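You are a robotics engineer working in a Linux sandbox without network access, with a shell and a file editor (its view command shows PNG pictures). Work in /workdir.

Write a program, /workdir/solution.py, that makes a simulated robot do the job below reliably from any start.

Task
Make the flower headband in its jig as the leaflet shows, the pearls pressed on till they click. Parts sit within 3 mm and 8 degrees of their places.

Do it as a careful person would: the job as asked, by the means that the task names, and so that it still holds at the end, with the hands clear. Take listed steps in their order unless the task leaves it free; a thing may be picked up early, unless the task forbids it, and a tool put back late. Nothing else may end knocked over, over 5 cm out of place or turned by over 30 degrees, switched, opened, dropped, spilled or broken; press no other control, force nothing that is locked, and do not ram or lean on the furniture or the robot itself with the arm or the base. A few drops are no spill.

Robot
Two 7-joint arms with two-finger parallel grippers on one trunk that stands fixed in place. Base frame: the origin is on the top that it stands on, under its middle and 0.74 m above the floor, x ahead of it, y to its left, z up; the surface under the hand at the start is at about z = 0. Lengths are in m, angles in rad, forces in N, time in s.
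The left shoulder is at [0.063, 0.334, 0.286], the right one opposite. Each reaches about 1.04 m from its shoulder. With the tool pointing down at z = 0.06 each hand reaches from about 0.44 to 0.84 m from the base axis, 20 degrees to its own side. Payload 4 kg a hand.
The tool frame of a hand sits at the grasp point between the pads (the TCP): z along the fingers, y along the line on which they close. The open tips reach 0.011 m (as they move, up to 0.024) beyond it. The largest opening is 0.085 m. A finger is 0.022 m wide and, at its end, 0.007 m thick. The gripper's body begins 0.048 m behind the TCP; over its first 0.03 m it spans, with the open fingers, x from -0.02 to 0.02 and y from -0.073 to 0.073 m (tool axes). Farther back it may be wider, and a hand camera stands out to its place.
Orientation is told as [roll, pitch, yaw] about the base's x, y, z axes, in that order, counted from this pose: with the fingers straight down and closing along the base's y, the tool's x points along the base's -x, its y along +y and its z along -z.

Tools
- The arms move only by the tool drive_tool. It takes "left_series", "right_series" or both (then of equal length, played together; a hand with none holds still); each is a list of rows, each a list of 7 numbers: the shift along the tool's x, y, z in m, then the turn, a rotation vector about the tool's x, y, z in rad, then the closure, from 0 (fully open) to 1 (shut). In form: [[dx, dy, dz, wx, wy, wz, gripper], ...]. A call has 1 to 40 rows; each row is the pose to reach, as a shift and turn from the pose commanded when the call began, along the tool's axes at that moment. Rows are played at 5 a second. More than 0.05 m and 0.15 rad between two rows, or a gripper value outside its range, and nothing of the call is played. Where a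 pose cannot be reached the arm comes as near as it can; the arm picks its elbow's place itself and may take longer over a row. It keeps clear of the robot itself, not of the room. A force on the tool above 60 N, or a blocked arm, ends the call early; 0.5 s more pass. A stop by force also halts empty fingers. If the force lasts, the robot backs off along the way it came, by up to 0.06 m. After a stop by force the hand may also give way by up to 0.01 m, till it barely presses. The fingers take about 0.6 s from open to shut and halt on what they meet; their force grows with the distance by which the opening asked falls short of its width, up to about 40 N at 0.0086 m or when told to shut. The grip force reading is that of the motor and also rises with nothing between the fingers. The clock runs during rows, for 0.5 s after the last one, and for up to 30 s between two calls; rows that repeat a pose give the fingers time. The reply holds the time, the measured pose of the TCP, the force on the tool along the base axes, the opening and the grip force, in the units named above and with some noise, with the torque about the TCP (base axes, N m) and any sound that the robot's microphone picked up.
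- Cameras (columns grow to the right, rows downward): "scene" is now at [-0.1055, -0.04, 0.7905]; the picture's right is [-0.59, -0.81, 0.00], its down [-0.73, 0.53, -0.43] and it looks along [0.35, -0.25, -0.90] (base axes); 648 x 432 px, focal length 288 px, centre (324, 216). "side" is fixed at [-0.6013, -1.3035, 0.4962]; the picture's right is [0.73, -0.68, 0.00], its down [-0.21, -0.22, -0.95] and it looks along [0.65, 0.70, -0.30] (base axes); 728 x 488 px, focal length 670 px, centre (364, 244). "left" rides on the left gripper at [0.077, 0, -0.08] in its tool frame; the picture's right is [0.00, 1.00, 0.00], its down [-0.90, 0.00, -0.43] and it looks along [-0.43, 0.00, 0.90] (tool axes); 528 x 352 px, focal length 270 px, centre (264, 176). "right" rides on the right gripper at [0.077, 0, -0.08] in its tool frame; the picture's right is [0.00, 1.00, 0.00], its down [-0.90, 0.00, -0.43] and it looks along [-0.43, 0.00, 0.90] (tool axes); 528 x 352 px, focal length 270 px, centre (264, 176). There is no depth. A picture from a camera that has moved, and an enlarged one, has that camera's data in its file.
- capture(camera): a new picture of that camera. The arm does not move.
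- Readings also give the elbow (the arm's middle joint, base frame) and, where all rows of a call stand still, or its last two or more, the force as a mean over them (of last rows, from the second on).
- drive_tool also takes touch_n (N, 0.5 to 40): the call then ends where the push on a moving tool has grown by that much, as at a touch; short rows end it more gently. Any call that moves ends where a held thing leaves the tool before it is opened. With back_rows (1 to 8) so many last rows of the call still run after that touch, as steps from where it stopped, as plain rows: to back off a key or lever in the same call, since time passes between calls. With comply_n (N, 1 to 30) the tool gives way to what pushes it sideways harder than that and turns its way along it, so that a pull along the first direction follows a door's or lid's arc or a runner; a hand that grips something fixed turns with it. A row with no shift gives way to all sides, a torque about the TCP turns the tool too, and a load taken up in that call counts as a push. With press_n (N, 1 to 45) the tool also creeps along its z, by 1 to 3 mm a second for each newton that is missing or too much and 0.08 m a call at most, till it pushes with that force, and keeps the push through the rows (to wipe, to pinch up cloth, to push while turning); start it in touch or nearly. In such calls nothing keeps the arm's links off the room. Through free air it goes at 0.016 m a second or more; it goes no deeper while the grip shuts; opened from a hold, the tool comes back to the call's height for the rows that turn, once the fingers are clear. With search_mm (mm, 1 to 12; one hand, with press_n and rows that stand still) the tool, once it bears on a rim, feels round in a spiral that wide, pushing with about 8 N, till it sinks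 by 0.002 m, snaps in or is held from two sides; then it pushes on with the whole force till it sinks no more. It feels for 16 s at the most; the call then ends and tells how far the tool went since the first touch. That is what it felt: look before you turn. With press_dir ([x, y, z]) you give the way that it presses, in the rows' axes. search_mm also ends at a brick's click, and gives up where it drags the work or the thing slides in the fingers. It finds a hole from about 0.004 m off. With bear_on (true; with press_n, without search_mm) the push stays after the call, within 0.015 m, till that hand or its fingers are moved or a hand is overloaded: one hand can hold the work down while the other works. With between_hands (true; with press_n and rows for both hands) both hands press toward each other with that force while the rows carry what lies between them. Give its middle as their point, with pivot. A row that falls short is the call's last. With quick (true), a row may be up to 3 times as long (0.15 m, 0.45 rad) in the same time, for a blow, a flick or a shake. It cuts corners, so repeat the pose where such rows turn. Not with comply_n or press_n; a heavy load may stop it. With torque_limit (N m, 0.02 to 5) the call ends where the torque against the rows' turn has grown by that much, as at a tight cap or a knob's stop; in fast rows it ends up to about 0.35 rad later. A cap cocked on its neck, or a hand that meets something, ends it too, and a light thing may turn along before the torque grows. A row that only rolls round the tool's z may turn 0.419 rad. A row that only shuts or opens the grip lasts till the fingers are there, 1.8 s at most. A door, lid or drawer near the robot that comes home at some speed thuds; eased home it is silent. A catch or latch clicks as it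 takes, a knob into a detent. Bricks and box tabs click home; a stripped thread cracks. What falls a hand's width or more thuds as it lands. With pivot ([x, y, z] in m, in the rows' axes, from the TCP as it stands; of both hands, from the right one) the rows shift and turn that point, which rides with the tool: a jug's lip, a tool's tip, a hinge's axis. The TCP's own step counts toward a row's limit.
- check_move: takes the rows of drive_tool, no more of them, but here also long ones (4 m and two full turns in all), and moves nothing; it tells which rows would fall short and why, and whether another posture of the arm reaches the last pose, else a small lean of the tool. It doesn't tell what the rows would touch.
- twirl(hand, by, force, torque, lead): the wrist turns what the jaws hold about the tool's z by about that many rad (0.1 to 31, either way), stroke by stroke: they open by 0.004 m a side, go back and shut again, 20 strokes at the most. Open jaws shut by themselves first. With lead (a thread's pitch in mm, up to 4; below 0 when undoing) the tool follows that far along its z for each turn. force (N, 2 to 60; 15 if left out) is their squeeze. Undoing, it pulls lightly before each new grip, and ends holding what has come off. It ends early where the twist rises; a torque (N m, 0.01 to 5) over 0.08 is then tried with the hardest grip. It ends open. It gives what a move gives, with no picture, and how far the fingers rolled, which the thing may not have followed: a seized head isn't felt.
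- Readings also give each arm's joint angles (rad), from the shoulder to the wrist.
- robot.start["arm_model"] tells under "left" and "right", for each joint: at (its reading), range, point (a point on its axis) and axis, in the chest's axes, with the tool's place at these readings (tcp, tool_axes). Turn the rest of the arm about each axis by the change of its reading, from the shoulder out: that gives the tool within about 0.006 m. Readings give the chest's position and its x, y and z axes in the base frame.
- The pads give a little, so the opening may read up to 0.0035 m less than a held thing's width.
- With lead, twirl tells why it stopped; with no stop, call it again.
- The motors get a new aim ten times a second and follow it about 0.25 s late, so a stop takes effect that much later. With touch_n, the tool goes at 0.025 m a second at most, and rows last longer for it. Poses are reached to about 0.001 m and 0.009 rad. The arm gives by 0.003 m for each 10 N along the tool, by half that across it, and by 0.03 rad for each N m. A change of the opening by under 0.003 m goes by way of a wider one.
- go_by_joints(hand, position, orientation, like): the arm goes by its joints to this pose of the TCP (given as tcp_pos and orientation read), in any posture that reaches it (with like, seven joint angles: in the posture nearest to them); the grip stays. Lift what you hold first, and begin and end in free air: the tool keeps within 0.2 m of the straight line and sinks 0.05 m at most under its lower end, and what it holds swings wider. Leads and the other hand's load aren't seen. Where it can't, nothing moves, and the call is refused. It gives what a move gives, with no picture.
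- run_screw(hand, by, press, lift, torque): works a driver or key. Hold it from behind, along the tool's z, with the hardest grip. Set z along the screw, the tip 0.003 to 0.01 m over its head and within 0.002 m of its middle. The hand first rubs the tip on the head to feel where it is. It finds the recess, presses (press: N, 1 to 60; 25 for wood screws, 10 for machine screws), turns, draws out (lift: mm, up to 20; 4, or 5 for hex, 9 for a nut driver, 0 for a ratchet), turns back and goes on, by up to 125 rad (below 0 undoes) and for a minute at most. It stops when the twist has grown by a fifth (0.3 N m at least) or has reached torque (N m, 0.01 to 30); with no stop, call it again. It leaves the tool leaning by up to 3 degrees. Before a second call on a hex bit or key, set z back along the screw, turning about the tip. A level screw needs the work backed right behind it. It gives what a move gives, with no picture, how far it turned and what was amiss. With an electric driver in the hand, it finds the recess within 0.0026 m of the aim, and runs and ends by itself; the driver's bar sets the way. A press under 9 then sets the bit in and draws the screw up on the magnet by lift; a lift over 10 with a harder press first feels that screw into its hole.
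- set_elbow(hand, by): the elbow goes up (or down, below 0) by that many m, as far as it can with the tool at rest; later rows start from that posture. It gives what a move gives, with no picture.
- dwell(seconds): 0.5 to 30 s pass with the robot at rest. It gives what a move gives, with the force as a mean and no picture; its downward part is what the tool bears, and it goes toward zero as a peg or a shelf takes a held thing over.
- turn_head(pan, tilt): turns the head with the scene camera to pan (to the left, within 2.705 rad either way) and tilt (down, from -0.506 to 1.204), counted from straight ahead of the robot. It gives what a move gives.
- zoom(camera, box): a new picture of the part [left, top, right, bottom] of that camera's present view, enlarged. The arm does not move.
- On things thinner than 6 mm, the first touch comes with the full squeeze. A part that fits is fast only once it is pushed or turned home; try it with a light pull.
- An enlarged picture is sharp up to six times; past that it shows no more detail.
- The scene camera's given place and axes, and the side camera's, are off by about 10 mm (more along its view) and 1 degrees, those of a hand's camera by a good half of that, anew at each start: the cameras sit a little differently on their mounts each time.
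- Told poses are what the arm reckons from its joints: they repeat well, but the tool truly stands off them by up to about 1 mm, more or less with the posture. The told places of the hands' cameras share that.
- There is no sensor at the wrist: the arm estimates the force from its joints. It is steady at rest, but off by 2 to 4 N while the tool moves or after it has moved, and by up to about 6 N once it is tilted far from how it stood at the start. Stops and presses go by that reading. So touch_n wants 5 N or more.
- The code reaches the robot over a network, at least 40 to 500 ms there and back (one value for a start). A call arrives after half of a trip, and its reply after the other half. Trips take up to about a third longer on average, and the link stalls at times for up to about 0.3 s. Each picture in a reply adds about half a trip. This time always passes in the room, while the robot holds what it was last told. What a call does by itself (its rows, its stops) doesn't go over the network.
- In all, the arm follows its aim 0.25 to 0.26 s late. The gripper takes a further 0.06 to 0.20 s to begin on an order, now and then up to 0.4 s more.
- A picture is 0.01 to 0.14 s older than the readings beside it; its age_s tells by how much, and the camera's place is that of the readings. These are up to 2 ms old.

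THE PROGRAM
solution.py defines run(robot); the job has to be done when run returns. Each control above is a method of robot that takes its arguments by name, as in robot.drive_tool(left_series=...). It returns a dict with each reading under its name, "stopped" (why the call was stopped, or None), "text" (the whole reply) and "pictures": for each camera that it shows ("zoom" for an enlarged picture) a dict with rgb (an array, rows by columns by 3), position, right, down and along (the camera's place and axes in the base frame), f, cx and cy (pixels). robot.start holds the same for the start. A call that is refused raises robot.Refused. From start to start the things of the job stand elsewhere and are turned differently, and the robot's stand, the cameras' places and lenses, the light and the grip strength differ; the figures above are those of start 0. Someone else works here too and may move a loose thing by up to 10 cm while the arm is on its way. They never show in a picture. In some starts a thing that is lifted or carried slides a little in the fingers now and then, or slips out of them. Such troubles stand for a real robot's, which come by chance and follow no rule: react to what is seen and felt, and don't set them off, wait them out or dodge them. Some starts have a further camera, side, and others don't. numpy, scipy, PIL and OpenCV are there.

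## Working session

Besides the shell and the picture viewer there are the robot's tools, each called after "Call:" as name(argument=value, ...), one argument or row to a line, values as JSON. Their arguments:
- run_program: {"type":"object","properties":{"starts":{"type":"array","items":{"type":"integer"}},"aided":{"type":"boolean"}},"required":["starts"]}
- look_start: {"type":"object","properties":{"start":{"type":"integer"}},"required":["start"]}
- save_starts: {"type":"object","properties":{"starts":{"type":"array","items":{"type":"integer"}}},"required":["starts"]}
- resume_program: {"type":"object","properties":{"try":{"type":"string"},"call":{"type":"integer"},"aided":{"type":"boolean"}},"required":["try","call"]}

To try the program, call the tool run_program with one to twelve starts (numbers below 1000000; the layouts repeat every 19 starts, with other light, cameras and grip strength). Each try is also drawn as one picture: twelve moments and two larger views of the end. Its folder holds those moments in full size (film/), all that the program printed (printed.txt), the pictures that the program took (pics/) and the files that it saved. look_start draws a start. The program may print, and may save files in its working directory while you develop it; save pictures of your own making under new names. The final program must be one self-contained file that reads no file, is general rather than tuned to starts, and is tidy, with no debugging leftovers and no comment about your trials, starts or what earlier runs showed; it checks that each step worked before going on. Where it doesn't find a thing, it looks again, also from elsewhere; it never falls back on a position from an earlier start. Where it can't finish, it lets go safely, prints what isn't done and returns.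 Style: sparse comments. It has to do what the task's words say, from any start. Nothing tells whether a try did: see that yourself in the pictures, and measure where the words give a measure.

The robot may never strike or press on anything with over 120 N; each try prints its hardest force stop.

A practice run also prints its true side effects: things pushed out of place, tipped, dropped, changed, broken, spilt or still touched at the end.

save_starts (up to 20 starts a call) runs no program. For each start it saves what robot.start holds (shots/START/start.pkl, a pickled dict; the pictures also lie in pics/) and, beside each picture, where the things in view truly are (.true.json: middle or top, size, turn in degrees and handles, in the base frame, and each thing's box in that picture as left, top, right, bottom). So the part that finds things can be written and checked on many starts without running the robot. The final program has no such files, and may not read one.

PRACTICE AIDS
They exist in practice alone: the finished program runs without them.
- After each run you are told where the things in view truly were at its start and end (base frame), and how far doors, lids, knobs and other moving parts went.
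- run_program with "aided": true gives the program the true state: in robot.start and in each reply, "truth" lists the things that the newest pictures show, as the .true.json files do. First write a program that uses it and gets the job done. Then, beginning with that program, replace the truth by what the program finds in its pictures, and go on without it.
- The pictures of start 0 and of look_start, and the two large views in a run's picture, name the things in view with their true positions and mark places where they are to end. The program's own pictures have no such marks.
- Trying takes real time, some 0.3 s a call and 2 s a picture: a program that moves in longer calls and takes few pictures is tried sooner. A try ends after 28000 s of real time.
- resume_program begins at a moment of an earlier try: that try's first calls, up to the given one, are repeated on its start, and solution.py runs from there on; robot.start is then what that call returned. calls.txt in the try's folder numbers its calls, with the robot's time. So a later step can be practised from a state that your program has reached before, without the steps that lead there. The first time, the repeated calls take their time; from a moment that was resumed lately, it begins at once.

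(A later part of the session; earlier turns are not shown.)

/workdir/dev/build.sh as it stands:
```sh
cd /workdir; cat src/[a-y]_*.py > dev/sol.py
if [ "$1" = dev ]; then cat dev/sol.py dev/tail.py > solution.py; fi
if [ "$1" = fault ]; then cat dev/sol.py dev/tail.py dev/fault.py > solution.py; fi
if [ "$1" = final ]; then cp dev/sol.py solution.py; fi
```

Call:
run_program(
  starts=[300,301,302,303,304,305,306,307,308,309,310,311],
)

```text
start 300: the program ran to its end; ended at 475 s after 411 calls; force stops 0; side effects: none; picture: runs/026_start300/film.png
truly, at the start (base frame, m): headband middle [0.197, -0.148, 0.019], turned 146.0 degrees; leaf ring middle [0.219, -0.656, 0.023], turned -80.0 degrees; large petal ring middle [0.163, -0.735, 0.023], turned -80.0 degrees; small petal ring middle [0.207, -0.589, 0.023], turned -80.0 degrees; medium petal ring middle [0.139, -0.601, 0.023], turned -80.0 degrees; small petal ring middle [0.23, -0.723, 0.023], turned -80.0 degrees; medium petal ring middle [0.273, -0.578, 0.023], turned -80.0 degrees; small petal ring middle [0.151, -0.668, 0.023], turned -80.0 degrees; snap pearl middle [0.385, -0.092, 0.027], turned 80.0 degrees; snap pearl middle [0.376, -0.141, 0.027], turned 80.0 degrees; snap pearl middle [0.367, -0.191, 0.027], turned 80.0 degrees; pearl board middle [0.376, -0.141, 0.012], turned -100.0 degrees; screw finial middle [0.382, 0.115, 0.03], turned 90.0 degrees; barrel bead middle [0.334, 0.115, 0.028], turned -90.0 degrees; spacer bead middle [0.286, 0.115, 0.024], turned -90.0 degrees; petal board middle [0.216, -0.657, 0.013], turned -80.0 degrees
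truly, at the end (base frame, m): headband middle [0.292, -0.376, 0.031], turned -90.0 degrees; leaf ring middle [0.347, -0.376, 0.029], turned 0.0 degrees; large petal ring middle [0.347, -0.376, 0.035], turned -31.0 degrees; small petal ring middle [0.347, -0.376, 0.041], turned -44.0 degrees; medium petal ring middle [0.326, -0.323, 0.029], turned -20.0 degrees; small petal ring middle [0.326, -0.323, 0.035], turned -32.0 degrees; medium petal ring middle [0.326, -0.43, 0.029], turned -17.0 degrees; small petal ring middle [0.326, -0.43, 0.035], turned -28.0 degrees; snap pearl middle [0.347, -0.376, 0.051], turned 34.0 degrees; snap pearl middle [0.326, -0.322, 0.045], turned 50.0 degrees; snap pearl middle [0.325, -0.429, 0.045], turned 35.0 degrees

start 301: the program ran to its end; ended at 539 s after 377 calls; force stops 0; side effects: none; picture: runs/026_start301/film.png
truly, at the start (base frame, m): headband middle [0.134, -0.161, 0.019], turned -55.0 degrees; leaf ring middle [0.327, -0.657, 0.023], turned -90.0 degrees; large petal ring middle [0.259, -0.726, 0.023], turned -90.0 degrees; small petal ring middle [0.327, -0.589, 0.023], turned -90.0 degrees; medium petal ring middle [0.258, -0.59, 0.023], turned -90.0 degrees; small petal ring middle [0.328, -0.725, 0.023], turned -90.0 degrees; medium petal ring middle [0.394, -0.589, 0.023], turned -90.0 degrees; small petal ring middle [0.258, -0.658, 0.023], turned -90.0 degrees; snap pearl middle [0.462, -0.112, 0.027], turned 66.0 degrees; snap pearl middle [0.441, -0.158, 0.027], turned 66.0 degrees; snap pearl middle [0.42, -0.203, 0.027], turned 66.0 degrees; petal board middle [0.324, -0.657, 0.013], turned -90.0 degrees; pearl board middle [0.441, -0.158, 0.012], turned -114.0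 degrees; screw finial middle [0.382, 0.115, 0.03], turned 90.0 degrees; bead board middle [0.31, 0.165, 0.013], turned -90.0 degrees
truly, at the end (base frame, m): headband middle [0.291, -0.375, 0.031], turned -90.0 degrees; leaf ring middle [0.346, -0.375, 0.029], turned -46.0 degrees; large petal ring middle [0.346, -0.375, 0.035], turned -30.0 degrees; small petal ring middle [0.347, -0.375, 0.041], turned -46.0 degrees; medium petal ring middle [0.326, -0.321, 0.029], turned -19.0 degrees; small petal ring middle [0.324, -0.428, 0.035], turned -30.0 degrees; medium petal ring middle [0.325, -0.428, 0.029], turned -91.0 degrees; small petal ring middle [0.325, -0.321, 0.035], turned -30.0 degrees; snap pearl middle [0.325, -0.321, 0.045], turned 35.0 degrees; snap pearl middle [0.346, -0.375, 0.051], turned 35.0 degrees; snap pearl middle [0.324, -0.428, 0.045], turned 20.0 degrees
purple (left): no hand can take it to its place; looking again

start 302: the program ran to its end; ended at 504 s after 364 calls; force stops 0; side effects: none; picture: runs/026_start302/film.png
truly, at the start (base frame, m): headband middle [0.146, 0.176, 0.019], turned 71.0 degrees; leaf ring middle [0.29, -0.369, 0.023], turned -102.0 degrees; large petal ring middle [0.209, -0.422, 0.023], turned -102.0 degrees; small petal ring middle [0.304, -0.303, 0.023], turned -102.0 degrees; medium petal ring middle [0.236, -0.289, 0.023], turned -102.0 degrees; small petal ring middle [0.276, -0.436, 0.023], turned -102.0 degrees; medium petal ring middle [0.369, -0.316, 0.023], turned -102.0 degrees; small petal ring middle [0.223, -0.355, 0.023], turned -102.0 degrees; snap pearl middle [0.403, 0.194, 0.027], turned 97.0 degrees; snap pearl middle [0.409, 0.144, 0.027],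 turned 97.0 degrees; snap pearl middle [0.415, 0.095, 0.027], turned 97.0 degrees; leaflet middle [0.578, -0.06, 0.133], turned -85.0 degrees; pearl board middle [0.409, 0.144, 0.012], turned -83.0 degrees; petal board middle [0.287, -0.369, 0.013], turned -102.0 degrees
truly, at the end (base frame, m): headband middle [0.293, -0.075, 0.031], turned -90.0 degrees; leaf ring middle [0.348, -0.075, 0.029], turned -90.0 degrees; large petal ring middle [0.348, -0.075, 0.035], turned -30.0 degrees; small petal ring middle [0.348, -0.075, 0.041], turned -46.0 degrees; medium petal ring middle [0.327, -0.021, 0.029], turned -92.0 degrees; small petal ring middle [0.326, -0.021, 0.035], turned -31.0 degrees; medium petal ring middle [0.326, -0.128, 0.029], turned -90.0 degrees; small petal ring middle [0.326, -0.128, 0.035], turned -90.0 degrees; snap pearl middle [0.326, -0.128, 0.045], turned 80.0 degrees; snap pearl middle [0.326, -0.021, 0.045], turned 67.0 degrees; snap pearl middle [0.348, -0.075, 0.051], turned 53.0 degrees

start 303: the program ran to its end; ended at 436 s after 359 calls; force stops 0; side effects: none; picture: runs/026_start303/film.png
truly, at the start (base frame, m): headband middle [0.16, 0.142, 0.019], turned -125.0 degrees; leaf ring middle [0.279, -0.323, 0.023], turned -114.0 degrees; large petal ring middle [0.189, -0.357, 0.023], turned -114.0 degrees; small petal ring middle [0.307, -0.261, 0.023], turned -114.0 degrees; medium petal ring middle [0.243, -0.233, 0.023], turned -114.0 degrees; small petal ring middle [0.252, -0.385, 0.023], turned -114.0 degrees; medium petal ring middle [0.368, -0.288, 0.023], turned -114.0 degrees; small petal ring middle [0.216, -0.295, 0.023], turned -114.0 degrees; snap pearl middle [0.401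, 0.169, 0.027], turned 83.0 degrees; snap pearl middle [0.395, 0.119, 0.027], turned 83.0 degrees; snap pearl middle [0.389, 0.069, 0.027], turned 83.0 degrees; leaflet middle [0.575, 0.0, 0.133], turned -81.0 degrees; pearl board middle [0.395, 0.119, 0.012], turned -97.0 degrees; petal board middle [0.276, -0.322, 0.013], turned -114.0 degrees; screw finial middle [0.382, 0.415, 0.03], turned 90.0 degrees
truly, at the end (base frame, m): headband middle [0.292, -0.075, 0.031], turned -90.0 degrees; leaf ring middle [0.347, -0.075, 0.029], turned -90.0 degrees; large petal ring middle [0.347, -0.075, 0.035], turned -89.0 degrees; small petal ring middle [0.347, -0.075, 0.041], turned -89.0 degrees; medium petal ring middle [0.325, -0.022, 0.029], turned -89.0 degrees; small petal ring middle [0.326, -0.022, 0.035], turned -90.0 degrees; medium petal ring middle [0.325, -0.129, 0.029], turned -90.0 degrees; small petal ring middle [0.325, -0.129, 0.035], turned -90.0 degrees; snap pearl middle [0.325, -0.129, 0.045], turned 53.0 degrees; snap pearl middle [0.325, -0.022, 0.045], turned 67.0 degrees; snap pearl middle [0.347, -0.075, 0.051], turned 67.0 degrees

start 304: the program ran to its end; ended at 606 s after 501 calls; force stops 0; side effects: none; picture: runs/026_start304/film.png
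truly, at the start (base frame, m): headband middle [0.228, -0.189, 0.019], turned 165.0 degrees; leaf ring middle [0.179, -0.692, 0.023], turned -118.0 degrees; large petal ring middle [0.087, -0.72, 0.023], turned -118.0 degrees; small petal ring middle [0.211, -0.632, 0.023], turned -118.0 degrees; medium petal ring middle [0.15, -0.6, 0.023], turned -118.0 degrees; small petal ring middle [0.148, -0.752, 0.023], turned -118.0 degrees; medium petal ring middle [0.27, -0.663, 0.023], turned -118.0 degrees; small petal ring middle [0.118, -0.66, 0.023], turned -118.0 degrees; snap pearl middle [0.404, -0.217, 0.027], turned 88.0 degrees; snap pearl middle [0.403, -0.267, 0.027], turned 88.0 degrees; snap pearl middle [0.401, -0.317, 0.027], turned 88.0 degrees; petal board middle [0.177, -0.691, 0.013], turned -118.0 degrees; screw finial middle [0.382, 0.015, 0.03], turned 90.0 degrees; round bead middle [0.382, 0.065, 0.028], turned -90.0 degrees; barrel bead middle [0.334, 0.015, 0.028], turned -90.0 degrees; round bead middle [0.382, 0.115, 0.028], turned -90.0 degrees
truly, at the end (base frame, m): headband middle [0.292, -0.474, 0.031], turned -90.0 degrees; leaf ring middle [0.347, -0.474, 0.029], turned -90.0 degrees; large petal ring middle [0.347, -0.474, 0.035], turned -30.0 degrees; small petal ring middle [0.347, -0.474, 0.041], turned -92.0 degrees; medium petal ring middle [0.326, -0.421, 0.029], turned -89.0 degrees; small petal ring middle [0.325, -0.421, 0.035], turned -30.0 degrees; medium petal ring middle [0.325, -0.527, 0.029], turned -90.0 degrees; small petal ring middle [0.325, -0.527, 0.035], turned -90.0 degrees; snap pearl middle [0.347, -0.474, 0.051], turned 47.0 degrees; snap pearl middle [0.325, -0.528, 0.045], turned 43.0 degrees; snap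 pearl middle [0.325, -0.421, 0.045], turned 74.0 degrees
band (jig): no way to its place; looking again
band (jig): no way to its place; looking again
band (jig): it slipped out of the fingers; looking again

start 305: the program ran to its end; ended at 590 s after 384 calls; force stops 0; side effects: none; picture: runs/026_start305/film.png
truly, at the start (base frame, m): headband middle [0.192, 0.153, 0.019], turned 77.0 degrees; leaf ring middle [0.284, -0.327, 0.023], turned -97.0 degrees; large petal ring middle [0.207, -0.386, 0.023], turned -97.0 degrees; small petal ring middle [0.293, -0.26, 0.023], turned -97.0 degrees; medium petal ring middle [0.224, -0.251, 0.023], turned -97.0 degrees; small petal ring middle [0.276, -0.395, 0.023], turned -97.0 degrees; medium petal ring middle [0.359, -0.269, 0.023], turned -97.0 degrees; small petal ring middle [0.216, -0.319, 0.023], turned -97.0 degrees; snap pearl middle [0.381, 0.15, 0.027], turned 100.0 degrees; snap pearl middle [0.39, 0.101, 0.027], turned 100.0 degrees; snap pearl middle [0.399, 0.052, 0.027], turned 100.0 degrees; leaflet middle [0.549, -0.103, 0.133], turned -87.0 degrees; pearl board middle [0.39, 0.101, 0.012], turned -80.0 degrees; petal board middle [0.281, -0.327, 0.013], turned -97.0 degrees
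truly, at the end (base frame, m): headband middle [0.292, -0.074, 0.031], turned -90.0 degrees; leaf ring middle [0.347, -0.074, 0.029], turned -91.0 degrees; large petal ring middle [0.347, -0.074, 0.035], turned -91.0 degrees; small petal ring middle [0.346, -0.075, 0.041], turned -91.0 degrees; medium petal ring middle [0.326, -0.021, 0.029], turned -89.0 degrees; small petal ring middle [0.325, -0.021, 0.035], turned -89.0 degrees; medium petal ring middle [0.325, -0.128, 0.029], turned -92.0 degrees; small petal ring middle [0.325, -0.128, 0.035], turned -89.0 degrees; snap pearl middle [0.325, -0.128, 0.045], turned 70.0 degrees; snap pearl middle [0.325, -0.021, 0.045], turned 115.0 degrees; snap pearl middle [0.347, -0.075, 0.051], turned 116.0 degrees

start 306: the program ran to its end; ended at 418 s after 386 calls; force stops 0; side effects: none; picture: runs/026_start306/film.png
truly, at the start (base frame, m): headband middle [0.204, -0.163, 0.019], turned -158.0 degrees; leaf ring middle [0.193, -0.685, 0.023], turned -120.0 degrees; large petal ring middle [0.099, -0.71, 0.023], turned -120.0 degrees; small petal ring middle [0.227, -0.627, 0.023], turned -120.0 degrees; medium petal ring middle [0.167, -0.592, 0.023], turned -120.0 degrees; small petal ring middle [0.158, -0.744, 0.023], turned -120.0 degrees; medium petal ring middle [0.285, -0.66, 0.023], turned -120.0 degrees; small petal ring middle [0.133, -0.651, 0.023], turned -120.0 degrees; snap pearl middle [0.497, -0.204, 0.027], turned 62.0 degrees; snap pearl middle [0.473, -0.248, 0.027], turned 62.0 degrees; snap pearl middle [0.45, -0.292, 0.027], turned 62.0 degrees; screw finial middle [0.382, 0.015, 0.03], turned 90.0 degrees; petal board middle [0.19, -0.684, 0.013], turned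 -120.0 degrees; barrel bead middle [0.334, 0.015, 0.028], turned -90.0 degrees; round bead middle [0.382, 0.065, 0.028], turned -90.0 degrees; spacer bead middle [0.334, 0.065, 0.024], turned -90.0 degrees
truly, at the end (base frame, m): headband middle [0.293, -0.475, 0.031], turned -90.0 degrees; leaf ring middle [0.347, -0.476, 0.029], turned -90.0 degrees; large petal ring middle [0.347, -0.476, 0.035], turned -90.0 degrees; small petal ring middle [0.347, -0.476, 0.041], turned -90.0 degrees; medium petal ring middle [0.326, -0.422, 0.029], turned -90.0 degrees; small petal ring middle [0.325, -0.529, 0.035], turned -91.0 degrees; medium petal ring middle [0.326, -0.529, 0.029], turned -91.0 degrees; small petal ring middle [0.326, -0.422, 0.035], turned -30.0 degrees; snap pearl middle [0.326, -0.422, 0.045], turned 32.0 degrees; snap pearl middle [0.326, -0.529, 0.045], turned 17.0 degrees; snap pearl middle [0.348, -0.476, 0.051], turned 32.0 degrees

start 307: the program ran to its end; ended at 800 s after 568 calls; force stops 0; side effects: none; picture: runs/026_start307/film.png
truly, at the start (base frame, m): headband middle [0.206, 0.189, 0.019], turned -152.0 degrees; leaf ring middle [0.312, -0.352, 0.023], turned -119.0 degrees; large petal ring middle [0.219, -0.378, 0.023], turned -119.0 degrees; small petal ring middle [0.345, -0.293, 0.023], turned -119.0 degrees; medium petal ring middle [0.285, -0.259, 0.023], turned -119.0 degrees; small petal ring middle [0.279, -0.412, 0.023], turned -119.0 degrees; medium petal ring middle [0.404, -0.325, 0.023], turned -119.0 degrees; small petal ring middle [0.252, -0.319, 0.023], turned -119.0 degrees; snap pearl middle [0.41, 0.208, 0.027], turned 91.0 degrees; snap pearl middle [0.411, 0.158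, 0.027], turned 91.0 degrees; snap pearl middle [0.412, 0.108, 0.027], turned 91.0 degrees; leaflet middle [0.593, -0.003, 0.133], turned -80.0 degrees; pearl board middle [0.411, 0.158, 0.012], turned -89.0 degrees; petal board middle [0.309, -0.351, 0.013], turned -119.0 degrees; screw finial middle [0.382, 0.415, 0.03], turned 90.0 degrees; barrel bead middle [0.334, 0.415, 0.028], turned -90.0 degrees
truly, at the end (base frame, m): headband middle [0.292, -0.075, 0.031], turned -90.0 degrees; leaf ring middle [0.347, -0.074, 0.029], turned -134.0 degrees; large petal ring middle [0.347, -0.074, 0.035], turned -90.0 degrees; small petal ring middle [0.347, -0.074, 0.041], turned -90.0 degrees; medium petal ring middle [0.325, -0.021, 0.029], turned -89.0 degrees; small petal ring middle [0.325, -0.021, 0.035], turned -30.0 degrees; medium petal ring middle [0.326, -0.128, 0.029], turned -89.0 degrees; small petal ring middle [0.326, -0.128, 0.035], turned -89.0 degrees; snap pearl middle [0.325, -0.021, 0.045], turned -61.0 degrees; snap pearl middle [0.326, -0.128, 0.045], turned 77.0 degrees; snap pearl middle [0.347, -0.074, 0.051], turned 72.0 degrees
pearl (left): it slipped out of the fingers; looking again

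start 308: the program ran to its end; ended at 567 s after 387 calls; force stops 0; side effects: none; picture: runs/026_start308/film.png
truly, at the start (base frame, m): headband middle [0.196, 0.304, 0.019], turned -1.0 degrees; leaf ring middle [0.312, -0.243, 0.023], turned -107.0 degrees; large petal ring middle [0.226, -0.287, 0.023], turned -107.0 degrees; small petal ring middle [0.332, -0.178, 0.023], turned -107.0 degrees; medium petal ring middle [0.266, -0.157, 0.023], turned -107.0 degrees; small petal ring middle [0.292, -0.308, 0.023], turned -107.0 degrees; medium petal ring middle [0.396, -0.198, 0.023], turned -107.0 degrees; small petal ring middle [0.246, -0.222, 0.023], turned -107.0 degrees; snap pearl middle [0.373, 0.237, 0.027], turned 104.0 degrees; snap pearl middle [0.385, 0.189, 0.027], turned 104.0 degrees; snap pearl middle [0.398, 0.141, 0.027], turned 104.0 degrees; leaflet middle [0.584, 0.058, 0.133], turned -93.0 degrees; pearl board middle [0.385, 0.189, 0.012], turned -76.0 degrees; petal board middle [0.309, -0.242, 0.013], turned -107.0 degrees; screw finial middle [0.382, 0.515, 0.03], turned 90.0 degrees; bead board middle [0.31, 0.565, 0.013], turned -90.0 degrees
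truly, at the end (base frame, m): headband middle [0.292, 0.024, 0.031], turned -90.0 degrees; leaf ring middle [0.347, 0.025, 0.029], turned -45.0 degrees; large petal ring middle [0.347, 0.024, 0.035], turned -91.0 degrees; small petal ring middle [0.347, 0.024, 0.041], turned -91.0 degrees; medium petal ring middle [0.326, 0.078, 0.029], turned -90.0 degrees; small petal ring middle [0.326, 0.078, 0.035], turned -90.0 degrees; medium petal ring middle [0.326, -0.029, 0.029], turned -90.0 degrees; small petal ring middle [0.326, -0.029, 0.035], turned -90.0 degrees; snap pearl middle [0.347, 0.024, 0.051], turned 74.0 degrees; snap pearl middle [0.326, 0.078, 0.045], turned 89.0 degrees; snap pearl middle [0.325, -0.029, 0.045], turned 74.0 degrees

start 309: the program ran to its end; ended at 459 s after 367 calls; force stops 0; side effects: none; picture: runs/026_start309/film.png
truly, at the start (base frame, m): headband middle [0.235, 0.299, 0.019], turned -4.0 degrees; leaf ring middle [0.159, -0.142, 0.023], turned -87.0 degrees; large petal ring middle [0.093, -0.213, 0.023], turned -87.0 degrees; small petal ring middle [0.156, -0.074, 0.023], turned -87.0 degrees; medium petal ring middle [0.087, -0.077, 0.023], turned -87.0 degrees; small petal ring middle [0.162, -0.21, 0.023], turned -87.0 degrees; medium petal ring middle [0.223, -0.071, 0.023], turned -87.0 degrees; small petal ring middle [0.09, -0.145, 0.023], turned -87.0 degrees; snap pearl middle [0.36, 0.332, 0.027], turned 90.0 degrees; snap pearl middle [0.36, 0.282, 0.027], turned 90.0 degrees; snap pearl middle [0.36, 0.232, 0.027], turned 90.0 degrees; leaflet middle [0.54, 0.073, 0.133], turned -87.0 degrees; pearl board middle [0.36, 0.282, 0.012], turned -90.0 degrees; screw finial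 middle [0.332, 0.565, 0.03], turned 90.0 degrees; barrel bead middle [0.284, 0.565, 0.028], turned -90.0 degrees; round bead middle [0.332, 0.615, 0.028], turned -90.0 degrees
truly, at the end (base frame, m): headband middle [0.242, 0.076, 0.031], turned -90.0 degrees; leaf ring middle [0.297, 0.075, 0.029], turned -90.0 degrees; large petal ring middle [0.297, 0.076, 0.035], turned -89.0 degrees; small petal ring middle [0.296, 0.076, 0.041], turned -45.0 degrees; medium petal ring middle [0.276, 0.129, 0.029], turned -17.0 degrees; small petal ring middle [0.275, 0.022, 0.035], turned -91.0 degrees; medium petal ring middle [0.275, 0.022, 0.029], turned -91.0 degrees; small petal ring middle [0.275, 0.129, 0.035], turned -29.0 degrees; snap pearl middle [0.297, 0.076, 0.051], turned 45.0 degrees; snap pearl middle [0.275, 0.129, 0.045], turned 60.0 degrees; snap pearl middle [0.275, 0.022, 0.045], turned 60.0 degrees

start 310: the program ran to its end; ended at 467 s after 378 calls; force stops 0; side effects: none; picture: runs/026_start310/film.png
truly, at the start (base frame, m): headband middle [0.031, -0.169, 0.019], turned -139.0 degrees; leaf ring middle [0.388, -0.39, 0.023], turned -40.0 degrees; large petal ring middle [0.396, -0.486, 0.023], turned -40.0 degrees; small petal ring middle [0.336, -0.346, 0.023], turned -40.0 degrees; medium petal ring middle [0.292, -0.399, 0.023], turned -40.0 degrees; small petal ring middle [0.44, -0.433, 0.023], turned -40.0 degrees; medium petal ring middle [0.379, -0.295, 0.023], turned -40.0 degrees; small petal ring middle [0.344, -0.443, 0.023], turned -40.0 degrees; snap pearl middle [0.053, 0.149, 0.027], turned 148.0 degrees; snap pearl middle [0.096, 0.123, 0.027], turned 148.0 degrees; snap pearl middle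 [0.138, 0.096, 0.027], turned 148.0 degrees; petal board middle [0.386, -0.392, 0.013], turned -40.0 degrees; leaflet middle [0.393, 0.151, 0.133], turned -54.0 degrees
truly, at the end (base frame, m): headband middle [0.258, -0.129, 0.031], turned -45.0 degrees; leaf ring middle [0.298, -0.09, 0.029], turned 45.0 degrees; large petal ring middle [0.298, -0.09, 0.035], turned 14.0 degrees; small petal ring middle [0.297, -0.09, 0.041], turned 0.0 degrees; medium petal ring middle [0.245, -0.067, 0.029], turned 28.0 degrees; small petal ring middle [0.32, -0.143, 0.035], turned 14.0 degrees; medium petal ring middle [0.32, -0.143, 0.029], turned -46.0 degrees; small petal ring middle [0.245, -0.067, 0.035], turned 14.0 degrees; snap pearl middle [0.244, -0.068, 0.045], turned 117.0 degrees; snap pearl middle [0.297, -0.09, 0.051], turned 102.0 degrees; snap pearl middle [0.32, -0.143, 0.045], turned 99.0 degrees; leaflet middle [0.393, 0.151, 0.133], turned -54.0 degrees

start 311: the program ran to its end; ended at 509 s after 364 calls; force stops 0; side effects: none; picture: runs/026_start311/film.png
truly, at the start (base frame, m): headband middle [0.214, 0.283, 0.019], turned 155.0 degrees; leaf ring middle [0.278, -0.249, 0.023], turned -82.0 degrees; large petal ring middle [0.219, -0.325, 0.023], turned -82.0 degrees; small petal ring middle [0.269, -0.181, 0.023], turned -82.0 degrees; medium petal ring middle [0.2, -0.191, 0.023], turned -82.0 degrees; small petal ring middle [0.287, -0.316, 0.023], turned -82.0 degrees; medium petal ring middle [0.335, -0.172, 0.023], turned -82.0 degrees; small petal ring middle [0.21, -0.258, 0.023], turned -82.0 degrees; snap pearl middle [0.384, 0.349, 0.027], turned 99.0 degrees; snap pearl middle [0.391, 0.3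, 0.027], turned 99.0 degrees; snap pearl middle [0.399, 0.25, 0.027], turned 99.0 degrees; pearl board middle [0.391, 0.3, 0.012], turned -81.0 degrees; leaflet middle [0.57, 0.018, 0.133], turned -80.0 degrees; petal board middle [0.275, -0.249, 0.013], turned -82.0 degrees; screw finial middle [0.382, 0.515, 0.03], turned 90.0 degrees; barrel bead middle [0.334, 0.515, 0.028], turned -90.0 degrees
truly, at the end (base frame, m): headband middle [0.292, 0.025, 0.031], turned -90.0 degrees; leaf ring middle [0.347, 0.025, 0.029], turned -90.0 degrees; large petal ring middle [0.347, 0.025, 0.035], turned -30.0 degrees; small petal ring middle [0.347, 0.025, 0.041], turned -45.0 degrees; medium petal ring middle [0.325, 0.079, 0.029], turned -18.0 degrees; small petal ring middle [0.325, -0.028, 0.035], turned -89.0 degrees; medium petal ring middle [0.325, -0.028, 0.029], turned -89.0 degrees; small petal ring middle [0.326, 0.078, 0.035], turned -30.0 degrees; snap pearl middle [0.325, 0.079, 0.045], turned 55.0 degrees; snap pearl middle [0.347, 0.025, 0.051], turned 53.0 degrees; snap pearl middle [0.325, -0.028, 0.045], turned 55.0 degrees
```

View /workdir/runs/026_start304/film.png

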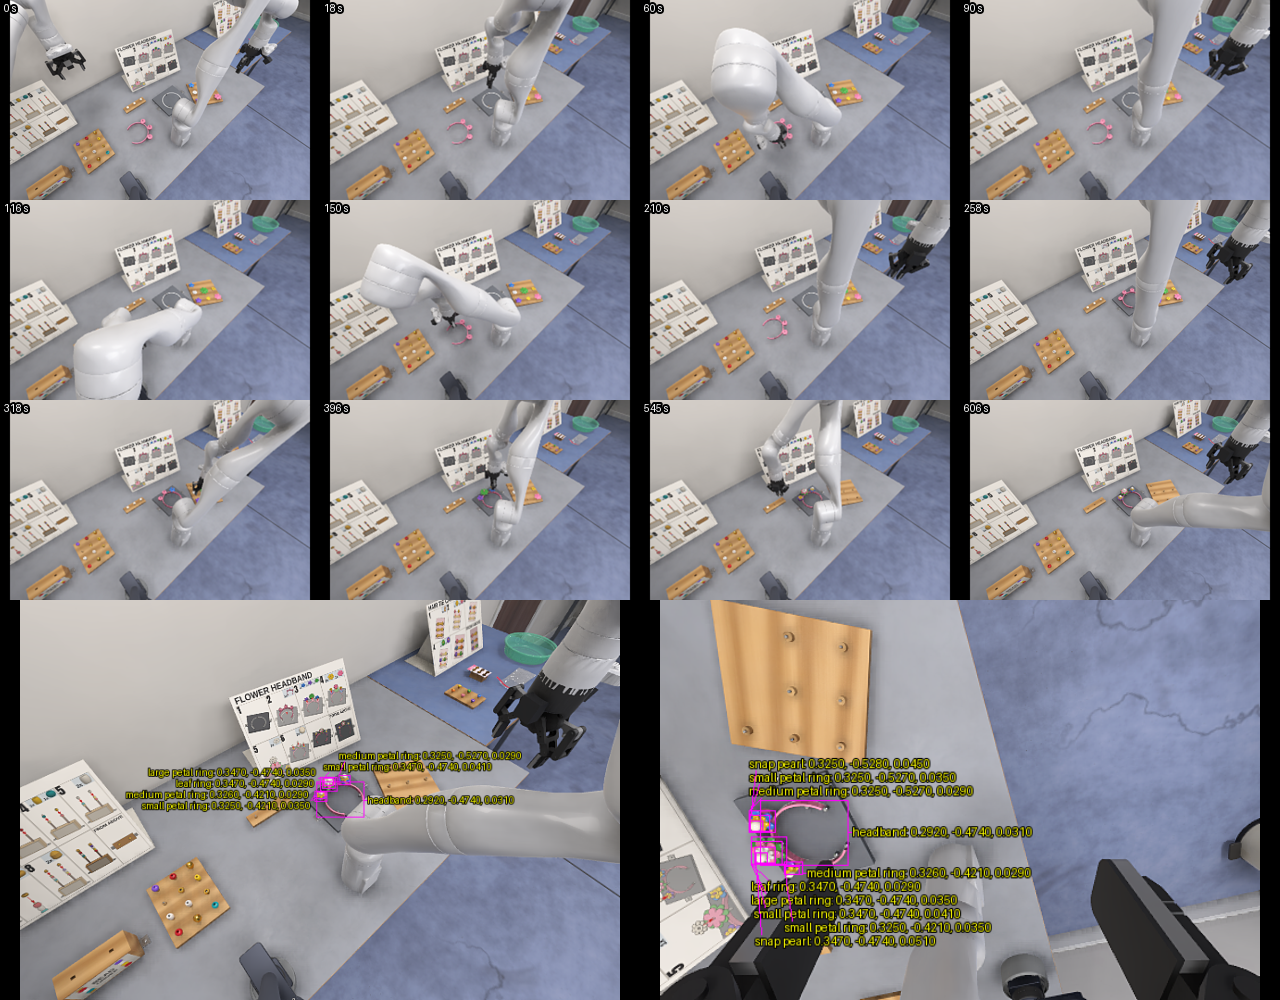

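```bash
cd /workdir && cp -r src src_v7 && md5sum solution.py && sed -n 55,215p runs/026_start304/calls.txt | awk '{printf "%s:%s:%s ", $1,$2,$4} END{print ""}' | fold -w 220; grep -h "no way\|no hand" runs/02*/printed.txt runs/019*/printed.txt | sed -E 's/^#[0-9]+ //' | sort | uniq -c; grep -l "no way to its place" runs/0*/printed.txt
```

```text
eef76f6e24b967789d2b9a5bd98b0647  solution.py
55:73.8:drive_tool 56:77.5:drive_tool 57:78.6:drive_tool 58:82.7:go_by_joints 59:83.8:drive_tool 60:90.4:go_by_joints 61:90.7:check_move 62:93.8:drive_tool 63:97.0:drive_tool 64:97.3:capture 65:98.1:zoom 66:98.8:check_mo
ve 67:99.1:check_move 68:101.0:drive_tool 69:101.2:zoom 70:102.8:drive_tool 71:104.1:drive_tool 72:106.0:drive_tool 73:107.7:drive_tool 74:109.2:drive_tool 75:110.7:drive_tool 76:111.0:check_move 77:111.2:check_move 78:1
11.4:check_move 79:111.6:check_move 80:111.8:check_move 81:116.1:drive_tool 82:117.6:drive_tool 83:119.3:drive_tool 84:119.5:check_move 85:123.0:drive_tool 86:126.5:drive_tool 87:127.6:drive_tool 88:128.7:go_by_joints 89
:129.0:check_move 90:132.1:drive_tool 91:135.2:drive_tool 92:135.4:capture 93:136.2:zoom 94:136.7:capture 95:141.5:check_move 96:141.7:check_move 97:143.4:drive_tool 98:143.6:zoom 99:145.2:drive_tool 100:146.5:drive_tool
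 101:148.4:drive_tool 102:150.1:drive_tool 103:151.6:drive_tool 104:153.5:drive_tool 105:155.0:drive_tool 106:157.0:drive_tool 107:157.2:check_move 108:160.3:drive_tool 109:163.4:drive_tool 110:164.6:drive_tool 111:165.7
:go_by_joints 112:166.1:check_move 113:169.4:drive_tool 114:172.5:drive_tool 115:172.7:capture 116:173.5:zoom 117:174.0:capture 118:178.6:check_move 119:178.8:check_move 120:180.7:drive_tool 121:180.9:zoom 122:182.5:driv
e_tool 123:183.8:drive_tool 124:185.7:drive_tool 125:187.4:drive_tool 126:188.9:drive_tool 127:190.4:drive_tool 128:190.7:check_move 129:191.8:drive_tool 130:192.1:zoom 131:193.8:drive_tool 132:194.9:drive_tool 133:197.6
:drive_tool 134:199.1:drive_tool 135:201.0:drive_tool 136:202.9:drive_tool 137:203.1:check_move 138:206.2:drive_tool 139:209.1:drive_tool 140:210.2:drive_tool 141:212.1:go_by_joints 142:212.4:check_move 143:215.5:drive_t
ool 144:218.6:drive_tool 145:218.8:capture 146:219.6:zoom 147:220.3:check_move 148:220.5:check_move 149:220.8:check_move 150:221.2:check_move 151:221.5:check_move 152:225.4:drive_tool 153:229.3:drive_tool 154:229.5:zoom 
155:231.1:drive_tool 156:232.4:drive_tool 157:234.3:drive_tool 158:236.0:drive_tool 159:237.2:drive_tool 160:238.8:drive_tool 161:239.0:check_move 162:243.1:drive_tool 163:243.3:zoom 164:244.6:drive_tool 165:245.7:drive_
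tool 166:248.3:drive_tool 167:249.8:drive_tool 168:251.5:drive_tool 169:251.7:check_move 170:253.4:drive_tool 171:253.6:zoom 172:254.1:check_move 173:257.8:drive_tool 174:258.0:capture 175:258.3:zoom 176:259.6:zoom 177:2
60.9:zoom 178:262.2:check_move 179:264.7:drive_tool 180:264.9:capture 181:265.9:check_move 182:268.1:drive_tool 183:268.3:capture 184:269.4:check_move 185:269.6:check_move 186:269.8:check_move 187:270.0:check_move 188:27
0.3:check_move 189:270.6:check_move 190:270.7:check_move 191:271.0:check_move 192:271.2:check_move 193:271.4:check_move 194:271.6:check_move 195:271.8:check_move 196:272.0:check_move 197:272.2:check_move 198:272.5:check_
move 199:272.7:check_move 200:272.9:check_move 201:273.3:check_move 202:273.5:check_move 203:273.7:check_move 204:274.0:check_move 205:274.1:check_move 206:274.4:check_move 207:274.6:check_move 208:274.8:check_move 209:2
75.0:check_move 210:275.2:check_move 211:275.4:check_move 212:275.6:check_move 213:275.7:check_move 214:276.0:check_move 215:276.3:check_move 
      3 band (jig): no way to its place; looking again
      1 blue (right): no way to it; looking again
      1 blue (right): no way to its place; looking again
      3 no flip it found no way there; nothing moved
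      1 pearl (left): no hand can take it to its place; looking again
      2 pearl (left): no way to its place; looking again
     21 pearl (middle): no hand can take it to its place; looking again
     10 pearl (right): no hand can take it to its place; looking again
      1 purple (left): no hand can take it to its place; looking again
      2 purple (left): no way to it; looking again
      1 trouble white no way to its place
      1 yellow (left): no way to it; looking again
      1 yellow (left): no way to its place; looking again
      3 yellow (right): no way to its place; looking again
runs/017_start32/printed.txt
runs/019_start33/printed.txt
runs/020_start23/printed.txt
runs/020_start24/printed.txt
runs/021_start19/printed.txt
runs/021_start20/printed.txt
runs/021_start26/printed.txt
runs/026_start304/printed.txt
```

```bash
cd /workdir && sh dev/build.sh dev && for d in runs/023_start* runs/024_start* runs/026_start*; do echo -n "$(basename $d):$(grep -c check_move $d/calls.txt)/$(grep -c go_by_joints $d/calls.txt) "; done
```

```text
023_start200:62/0 023_start201:62/0 023_start202:87/4 023_start203:62/0 023_start204:97/4 023_start205:73/1 023_start206:64/0 023_start207:65/0 023_start208:63/0 023_start209:60/0 023_start210:63/0 023_start211:73/0 024_start212:65/0 024_start213:64/0 024_start214:64/0 024_start215:68/0 024_start216:64/0 024_start217:62/0 024_start218:115/0 024_start219:62/0 024_start220:62/0 024_start221:64/0 024_start222:62/0 024_start229:63/0 026_start300:73/0 026_start301:81/1 026_start302:66/0 026_start303:65/0 026_start304:134/5 026_start305:69/0 026_start306:104/0 026_start307:113/2 026_start308:70/0 026_start309:66/0 026_start310:70/0 026_start311:66/0 
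```

Call:
run_program(
  starts=[304,301,19,21],
  aided=true,
)

```text
start 304: the program ran to its end; ended at 573 s after 477 calls; force stops 0; side effects: none; picture: runs/027_start304/film.png
truly, at the start (base frame, m): headband middle [0.228, -0.189, 0.019], turned 165.0 degrees; leaf ring middle [0.179, -0.692, 0.023], turned -118.0 degrees; large petal ring middle [0.087, -0.72, 0.023], turned -118.0 degrees; small petal ring middle [0.211, -0.632, 0.023], turned -118.0 degrees; medium petal ring middle [0.15, -0.6, 0.023], turned -118.0 degrees; small petal ring middle [0.148, -0.752, 0.023], turned -118.0 degrees; medium petal ring middle [0.27, -0.663, 0.023], turned -118.0 degrees; small petal ring middle [0.118, -0.66, 0.023], turned -118.0 degrees; snap pearl middle [0.404, -0.217, 0.027], turned 88.0 degrees; snap pearl middle [0.403, -0.267, 0.027], turned 88.0 degrees; snap pearl middle [0.401, -0.317, 0.027], turned 88.0 degrees; petal board middle [0.177, -0.691, 0.013], turned -118.0 degrees; screw finial middle [0.382, 0.015, 0.03], turned 90.0 degrees; round bead middle [0.382, 0.065, 0.028], turned -90.0 degrees; barrel bead middle [0.334, 0.015, 0.028], turned -90.0 degrees; round bead middle [0.382, 0.115, 0.028], turned -90.0 degrees
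truly, at the end (base frame, m): headband middle [0.292, -0.474, 0.031], turned -90.0 degrees; leaf ring middle [0.348, -0.474, 0.029], turned -90.0 degrees; large petal ring middle [0.347, -0.474, 0.035], turned -30.0 degrees; small petal ring middle [0.347, -0.474, 0.041], turned -90.0 degrees; medium petal ring middle [0.325, -0.421, 0.029], turned -90.0 degrees; small petal ring middle [0.326, -0.421, 0.035], turned -30.0 degrees; medium petal ring middle [0.326, -0.527, 0.029], turned -90.0 degrees; small petal ring middle [0.326, -0.528, 0.035], turned -90.0 degrees; snap pearl middle [0.326, -0.421, 0.045], turned 54.0 degrees; snap pearl middle [0.326, -0.528, 0.045], turned 43.0 degrees; snap pearl middle [0.347, -0.474, 0.051], turned 57.0 degrees
#31 LOOKOUT r [ 0.13 -0.08 -0.16] q3 -1.058
#50 band (jig): no way to its place; looking again
#80 band (jig): no way to its place; looking again
#146 BAND r 0 off [-0.55 -0.44] 0.19 max 0.8 at lookout 0.006 q3 -1.396
#464 BAND r 11 off [0.25 0.35] 0.04 max 0.5 at lookout 0.005 q3 -1.185
#477 SCORE ban 0.7/0/0/0; blu 1.5/0/0/0; pur 0.1/0/0/0; gre 1.5/0/0/0; yel 1.0/0/0/0; yel 1.0/0/0/0; pin 0.7/0/0/0; whi 0.7/0/0/0; pea 1.0/0/0/0; pea 1.0/0/0/0; pea 0.7/0/0/0
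#477 END todo=0 real=979s cpu=44s

start 301: the program ran to its end; ended at 565 s after 384 calls; force stops 0; side effects: none; picture: runs/027_start301/film.png
truly, at the start (base frame, m): headband middle [0.134, -0.161, 0.019], turned -55.0 degrees; leaf ring middle [0.327, -0.657, 0.023], turned -90.0 degrees; large petal ring middle [0.259, -0.726, 0.023], turned -90.0 degrees; small petal ring middle [0.327, -0.589, 0.023], turned -90.0 degrees; medium petal ring middle [0.258, -0.59, 0.023], turned -90.0 degrees; small petal ring middle [0.328, -0.725, 0.023], turned -90.0 degrees; medium petal ring middle [0.394, -0.589, 0.023], turned -90.0 degrees; small petal ring middle [0.258, -0.658, 0.023], turned -90.0 degrees; snap pearl middle [0.462, -0.112, 0.027], turned 66.0 degrees; snap pearl middle [0.441, -0.158, 0.027], turned 66.0 degrees; snap pearl middle [0.42, -0.203, 0.027], turned 66.0 degrees; petal board middle [0.324, -0.657, 0.013], turned -90.0 degrees; pearl board middle [0.441, -0.158, 0.012], turned -114.0 degrees; screw finial middle [0.382, 0.115, 0.03], turned 90.0 degrees; bead board middle [0.31, 0.165, 0.013], turned -90.0 degrees
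truly, at the end (base frame, m): headband middle [0.293, -0.375, 0.031], turned -91.0 degrees; leaf ring middle [0.347, -0.375, 0.029], turned -45.0 degrees; large petal ring middle [0.348, -0.375, 0.035], turned -30.0 degrees; small petal ring middle [0.348, -0.375, 0.041], turned -46.0 degrees; medium petal ring middle [0.326, -0.321, 0.029], turned -18.0 degrees; small petal ring middle [0.325, -0.428, 0.035], turned -30.0 degrees; medium petal ring middle [0.325, -0.428, 0.029], turned -90.0 degrees; small petal ring middle [0.326, -0.321, 0.035], turned -30.0 degrees; snap pearl middle [0.327, -0.321, 0.045], turned 35.0 degrees; snap pearl middle [0.348, -0.375, 0.051], turned 35.0 degrees; snap pearl middle [0.325, -0.428, 0.045], turned 19.0 degrees
#34 LOOKOUT l [ 0.02  0.01 -0.09] q3 -0.035
#59 LOOKOUT r [ 0.17  0.   -0.02] q3 -1.033
#79 band (jig): it slipped out of the fingers; looking again
#112 BAND r 0 off [ 0.44 -0.53] -0.21 max 1.0 at lookout 0.003 q3 -0.394
#371 BAND r 11 off [0.18 0.56] -0.62 max 0.8 at lookout 0.005 q3 -0.035
#384 SCORE ban 1.2/-0/-1/0; blu 0.2/-0/0/0; pur 0.8/-0/0/0; gre 0.3/-0/0/0; yel 0.2/-0/0/0; yel 0.8/-0/0/0; pin 1.2/-0/0/0; whi 1.2/-0/-1/0; pea 0.2/-0/0/0; pea 1.7/-0/0/0; pea 1.2/-0/0/0
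#384 END todo=0 real=886s cpu=34s

start 19: the program ran to its end; ended at 604 s after 477 calls; force stops 0; side effects: none; picture: runs/027_start19/film.png
truly, at the start (base frame, m): headband middle [0.228, -0.189, 0.019], turned 165.0 degrees; leaf ring middle [0.179, -0.692, 0.023], turned -118.0 degrees; large petal ring middle [0.087, -0.72, 0.023], turned -118.0 degrees; small petal ring middle [0.211, -0.632, 0.023], turned -118.0 degrees; medium petal ring middle [0.15, -0.6, 0.023], turned -118.0 degrees; small petal ring middle [0.148, -0.752, 0.023], turned -118.0 degrees; medium petal ring middle [0.27, -0.663, 0.023], turned -118.0 degrees; small petal ring middle [0.118, -0.66, 0.023], turned -118.0 degrees; snap pearl middle [0.404, -0.217, 0.027], turned 88.0 degrees; snap pearl middle [0.403, -0.267, 0.027], turned 88.0 degrees; snap pearl middle [0.401, -0.317, 0.027], turned 88.0 degrees; petal board middle [0.177, -0.691, 0.013], turned -118.0 degrees; screw finial middle [0.382, 0.015, 0.03], turned 90.0 degrees; round bead middle [0.382, 0.065, 0.028], turned -90.0 degrees; barrel bead middle [0.334, 0.015, 0.028], turned -90.0 degrees; round bead middle [0.382, 0.115, 0.028], turned -90.0 degrees
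truly, at the end (base frame, m): headband middle [0.292, -0.475, 0.031], turned -90.0 degrees; leaf ring middle [0.347, -0.475, 0.029], turned -90.0 degrees; large petal ring middle [0.348, -0.475, 0.035], turned -29.0 degrees; small petal ring middle [0.348, -0.475, 0.041], turned -90.0 degrees; medium petal ring middle [0.326, -0.422, 0.029], turned -90.0 degrees; small petal ring middle [0.325, -0.421, 0.035], turned -29.0 degrees; medium petal ring middle [0.326, -0.529, 0.029], turned -91.0 degrees; small petal ring middle [0.326, -0.529, 0.035], turned -91.0 degrees; snap pearl middle [0.326, -0.529, 0.045], turned 28.0 degrees; snap pearl middle [0.326, -0.422, 0.045], turned 59.0 degrees; snap pearl middle [0.347, -0.475, 0.051], turned 59.0 degrees
#31 LOOKOUT r [ 0.04 -0.06  0.07] q3 -1.21
#50 band (jig): no way to its place; looking again
#78 band (jig): no way to its place; looking again
#147 BAND r 0 off [-0.31 -0.2 ] -0.02 max 0.4 at lookout 0.002 q3 -1.328
#464 BAND r 11 off [ 0.15 -0.78] 0.11 max 0.8 at lookout 0.003 q3 -1.21
#477 SCORE ban 0.5/-0/-0/0; blu 0.9/-0/-1/0; pur 0.9/-0/-0/0; gre 0.6/-0/-0/0; yel 0.9/-0/-1/0; yel 0.7/-0/1/0; pin 0.8/-0/1/0; whi 0.8/-0/-0/0; pea 0.9/-0/0/0; pea 0.9/-0/0/0; pea 0.6/-0/0/0
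#477 END todo=0 real=1023s cpu=47s

start 21: the program ran to its end; ended at 1196 s after 961 calls; force stops 0; side effects: none; picture: runs/027_start21/film.png
truly, at the start (base frame, m): headband middle [0.204, -0.163, 0.019], turned -158.0 degrees; leaf ring middle [0.193, -0.685, 0.023], turned -120.0 degrees; large petal ring middle [0.099, -0.71, 0.023], turned -120.0 degrees; small petal ring middle [0.227, -0.626, 0.023], turned -120.0 degrees; medium petal ring middle [0.167, -0.592, 0.023], turned -120.0 degrees; small petal ring middle [0.159, -0.744, 0.023], turned -120.0 degrees; medium petal ring middle [0.285, -0.66, 0.023], turned -120.0 degrees; small petal ring middle [0.133, -0.651, 0.023], turned -120.0 degrees; snap pearl middle [0.497, -0.204, 0.027], turned 62.0 degrees; snap pearl middle [0.473, -0.248, 0.027], turned 62.0 degrees; snap pearl middle [0.45, -0.292, 0.027], turned 62.0 degrees; petal board middle [0.19, -0.684, 0.013], turned -120.0 degrees; screw finial middle [0.382, 0.015, 0.03], turned 90.0 degrees; round bead middle [0.382, 0.065, 0.028], turned -90.0 degrees; barrel bead middle [0.334, 0.015, 0.028], turned -90.0 degrees; round bead middle [0.382, 0.115, 0.028], turned -90.0 degrees
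truly, at the end (base frame, m): headband middle [0.293, -0.475, 0.031], turned -90.0 degrees; leaf ring middle [0.347, -0.475, 0.029], turned -90.0 degrees; large petal ring middle [0.348, -0.475, 0.035], turned -91.0 degrees; small petal ring middle [0.348, -0.475, 0.041], turned -89.0 degrees; medium petal ring middle [0.326, -0.421, 0.029], turned -90.0 degrees; small petal ring middle [0.326, -0.421, 0.035], turned -30.0 degrees; medium petal ring middle [0.326, -0.528, 0.029], turned -91.0 degrees; small petal ring middle [0.326, -0.528, 0.035], turned -91.0 degrees; snap pearl middle [0.326, -0.421, 0.045], turned 32.0 degrees; snap pearl middle [0.326, -0.528, 0.045], turned 17.0 degrees; snap pearl middle [0.258, -0.477, 0.019], turned 138.0 degrees
3 -0.744
#571 found pearl at [ 40.62 113.09  -5.05] tilt 136 (true 133, off [-0.47  0.79 -0.05])
#578 pearl (middle): the fingers met something; looking again
#585 BAND r 10 off [-0.09  0.55] -0.31 max 0.6 at lookout 0.004 q3 -0.593
#607 found pearl at [ 40.66 113.12  -4.79] tilt 136 (true 133, off [-0.43  0.82  0.21])
#614 dragged pearl at [ 40.66 113.12  -4.79] tilt 136 (true 76, off [-8.43 -4.18 -1.79]) way [ 0.87  0.5  -0.  ]
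#621 BAND r 10 off [0.05 0.42] -0.35 max 0.4 at lookout 0.009 q3 -0.433
#643 found pearl at [ 35.83 110.23  -4.7 ] tilt 134 (true 133, off [-0.26 -0.08  0.3 ])
#649 dragged pearl at [ 35.83 110.23  -4.7 ] tilt 134 (true 74, off [ 5.74 -6.08 -1.7 ]) way [-0.71  0.71  0.  ]
#656 BAND r 10 off [0.08 0.69] -0.34 max 0.7 at lookout 0.011 q3 -0.246
#678 found pearl at [ 47.26 113.81  -4.76] tilt 136 (true 133, off [0.17 0.51 0.24])
#684 dragged pearl at [ 47.26 113.81  -4.76] tilt 136 (true 84, off [ 3.17 -8.49 -0.76]) way [-0.26  0.97  0.  ]
#691 BAND r 10 off [0.07 0.44] -0.33 max 0.4 at lookout 0.006 q3 0.154
#713 found pearl at [ 42.07 121.92  -4.1 ] tilt 99 (true 96, off [-0.04  0.62 -0.1 ])
#720 dragged pearl at [ 42.07 121.92  -4.1 ] tilt 99 (true 68, off [-9.04 -2.38 -1.1 ]) way [ 0.97  0.26 -0.  ]
#727 BAND r 10 off [0.14 0.54] -0.35 max 0.6 at lookout 0.005 q3 0.316
#749 found pearl at [ 39.8  105.27  -4.58] tilt 131 (true 133, off [-0.28  0.97  0.42])
#755 dragged pearl at [ 39.8  105.27  -4.58] tilt 131 (true 127, off [-0.28 -8.03 -0.58]) way [0. 1. 0.]
#762 BAND r 10 off [0.34 0.47] -0.35 max 0.7 at lookout 0.008 q3 0.651
#784 found pearl at [ 41.19 113.4   -4.51] tilt 133 (true 133, off [0.1  0.1  0.49])
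#808 BAND r 10 off [0.04 0.57] -0.34 max 0.6 at lookout 0.004 q3 0.763
#830 found pearl at [-7.66  1.61  7.02] tilt 133 (true 133, off [0.41 0.24 0.02])
#855 BAND r 10 off [0.03 0.52] -0.34 max 0.5 at lookout 0.008 q3 0.616
#877 found pearl at [-6.96 -0.16  7.72] tilt 95 (true 96, off [ 0.1   0.47 -0.28])
#901 BAND r 10 off [0.22 0.52] -0.35 max 0.6 at lookout 0.004 q3 0.485
#923 found pearl at [-5.89  1.01  7.71] tilt 96 (true 96, off [ 0.18  0.64 -0.29])
#949 BAND r 10 off [-0.05  0.55] -0.31 max 0.5 at lookout 0.005 q3 0.37
#958 Stopped: the pearl part would not go on. Not done: pearl (middle)
#961 SCORE ban 1.1/-0/-0/0; blu 0.5/-0/-1/0; pur 0.7/-0/-0/0; gre 0.8/-0/-0/0; yel 0.5/-0/-1/0; yel 0.7/-0/-0/0; pin 1.2/-0/-1/0; whi 1.2/-0/1/0; pea 0.5/-0/0/0; pea 0.7/-0/0/0; pea 57.3/-6/0/0
#961 END todo=1 real=2157s cpu=118s
```

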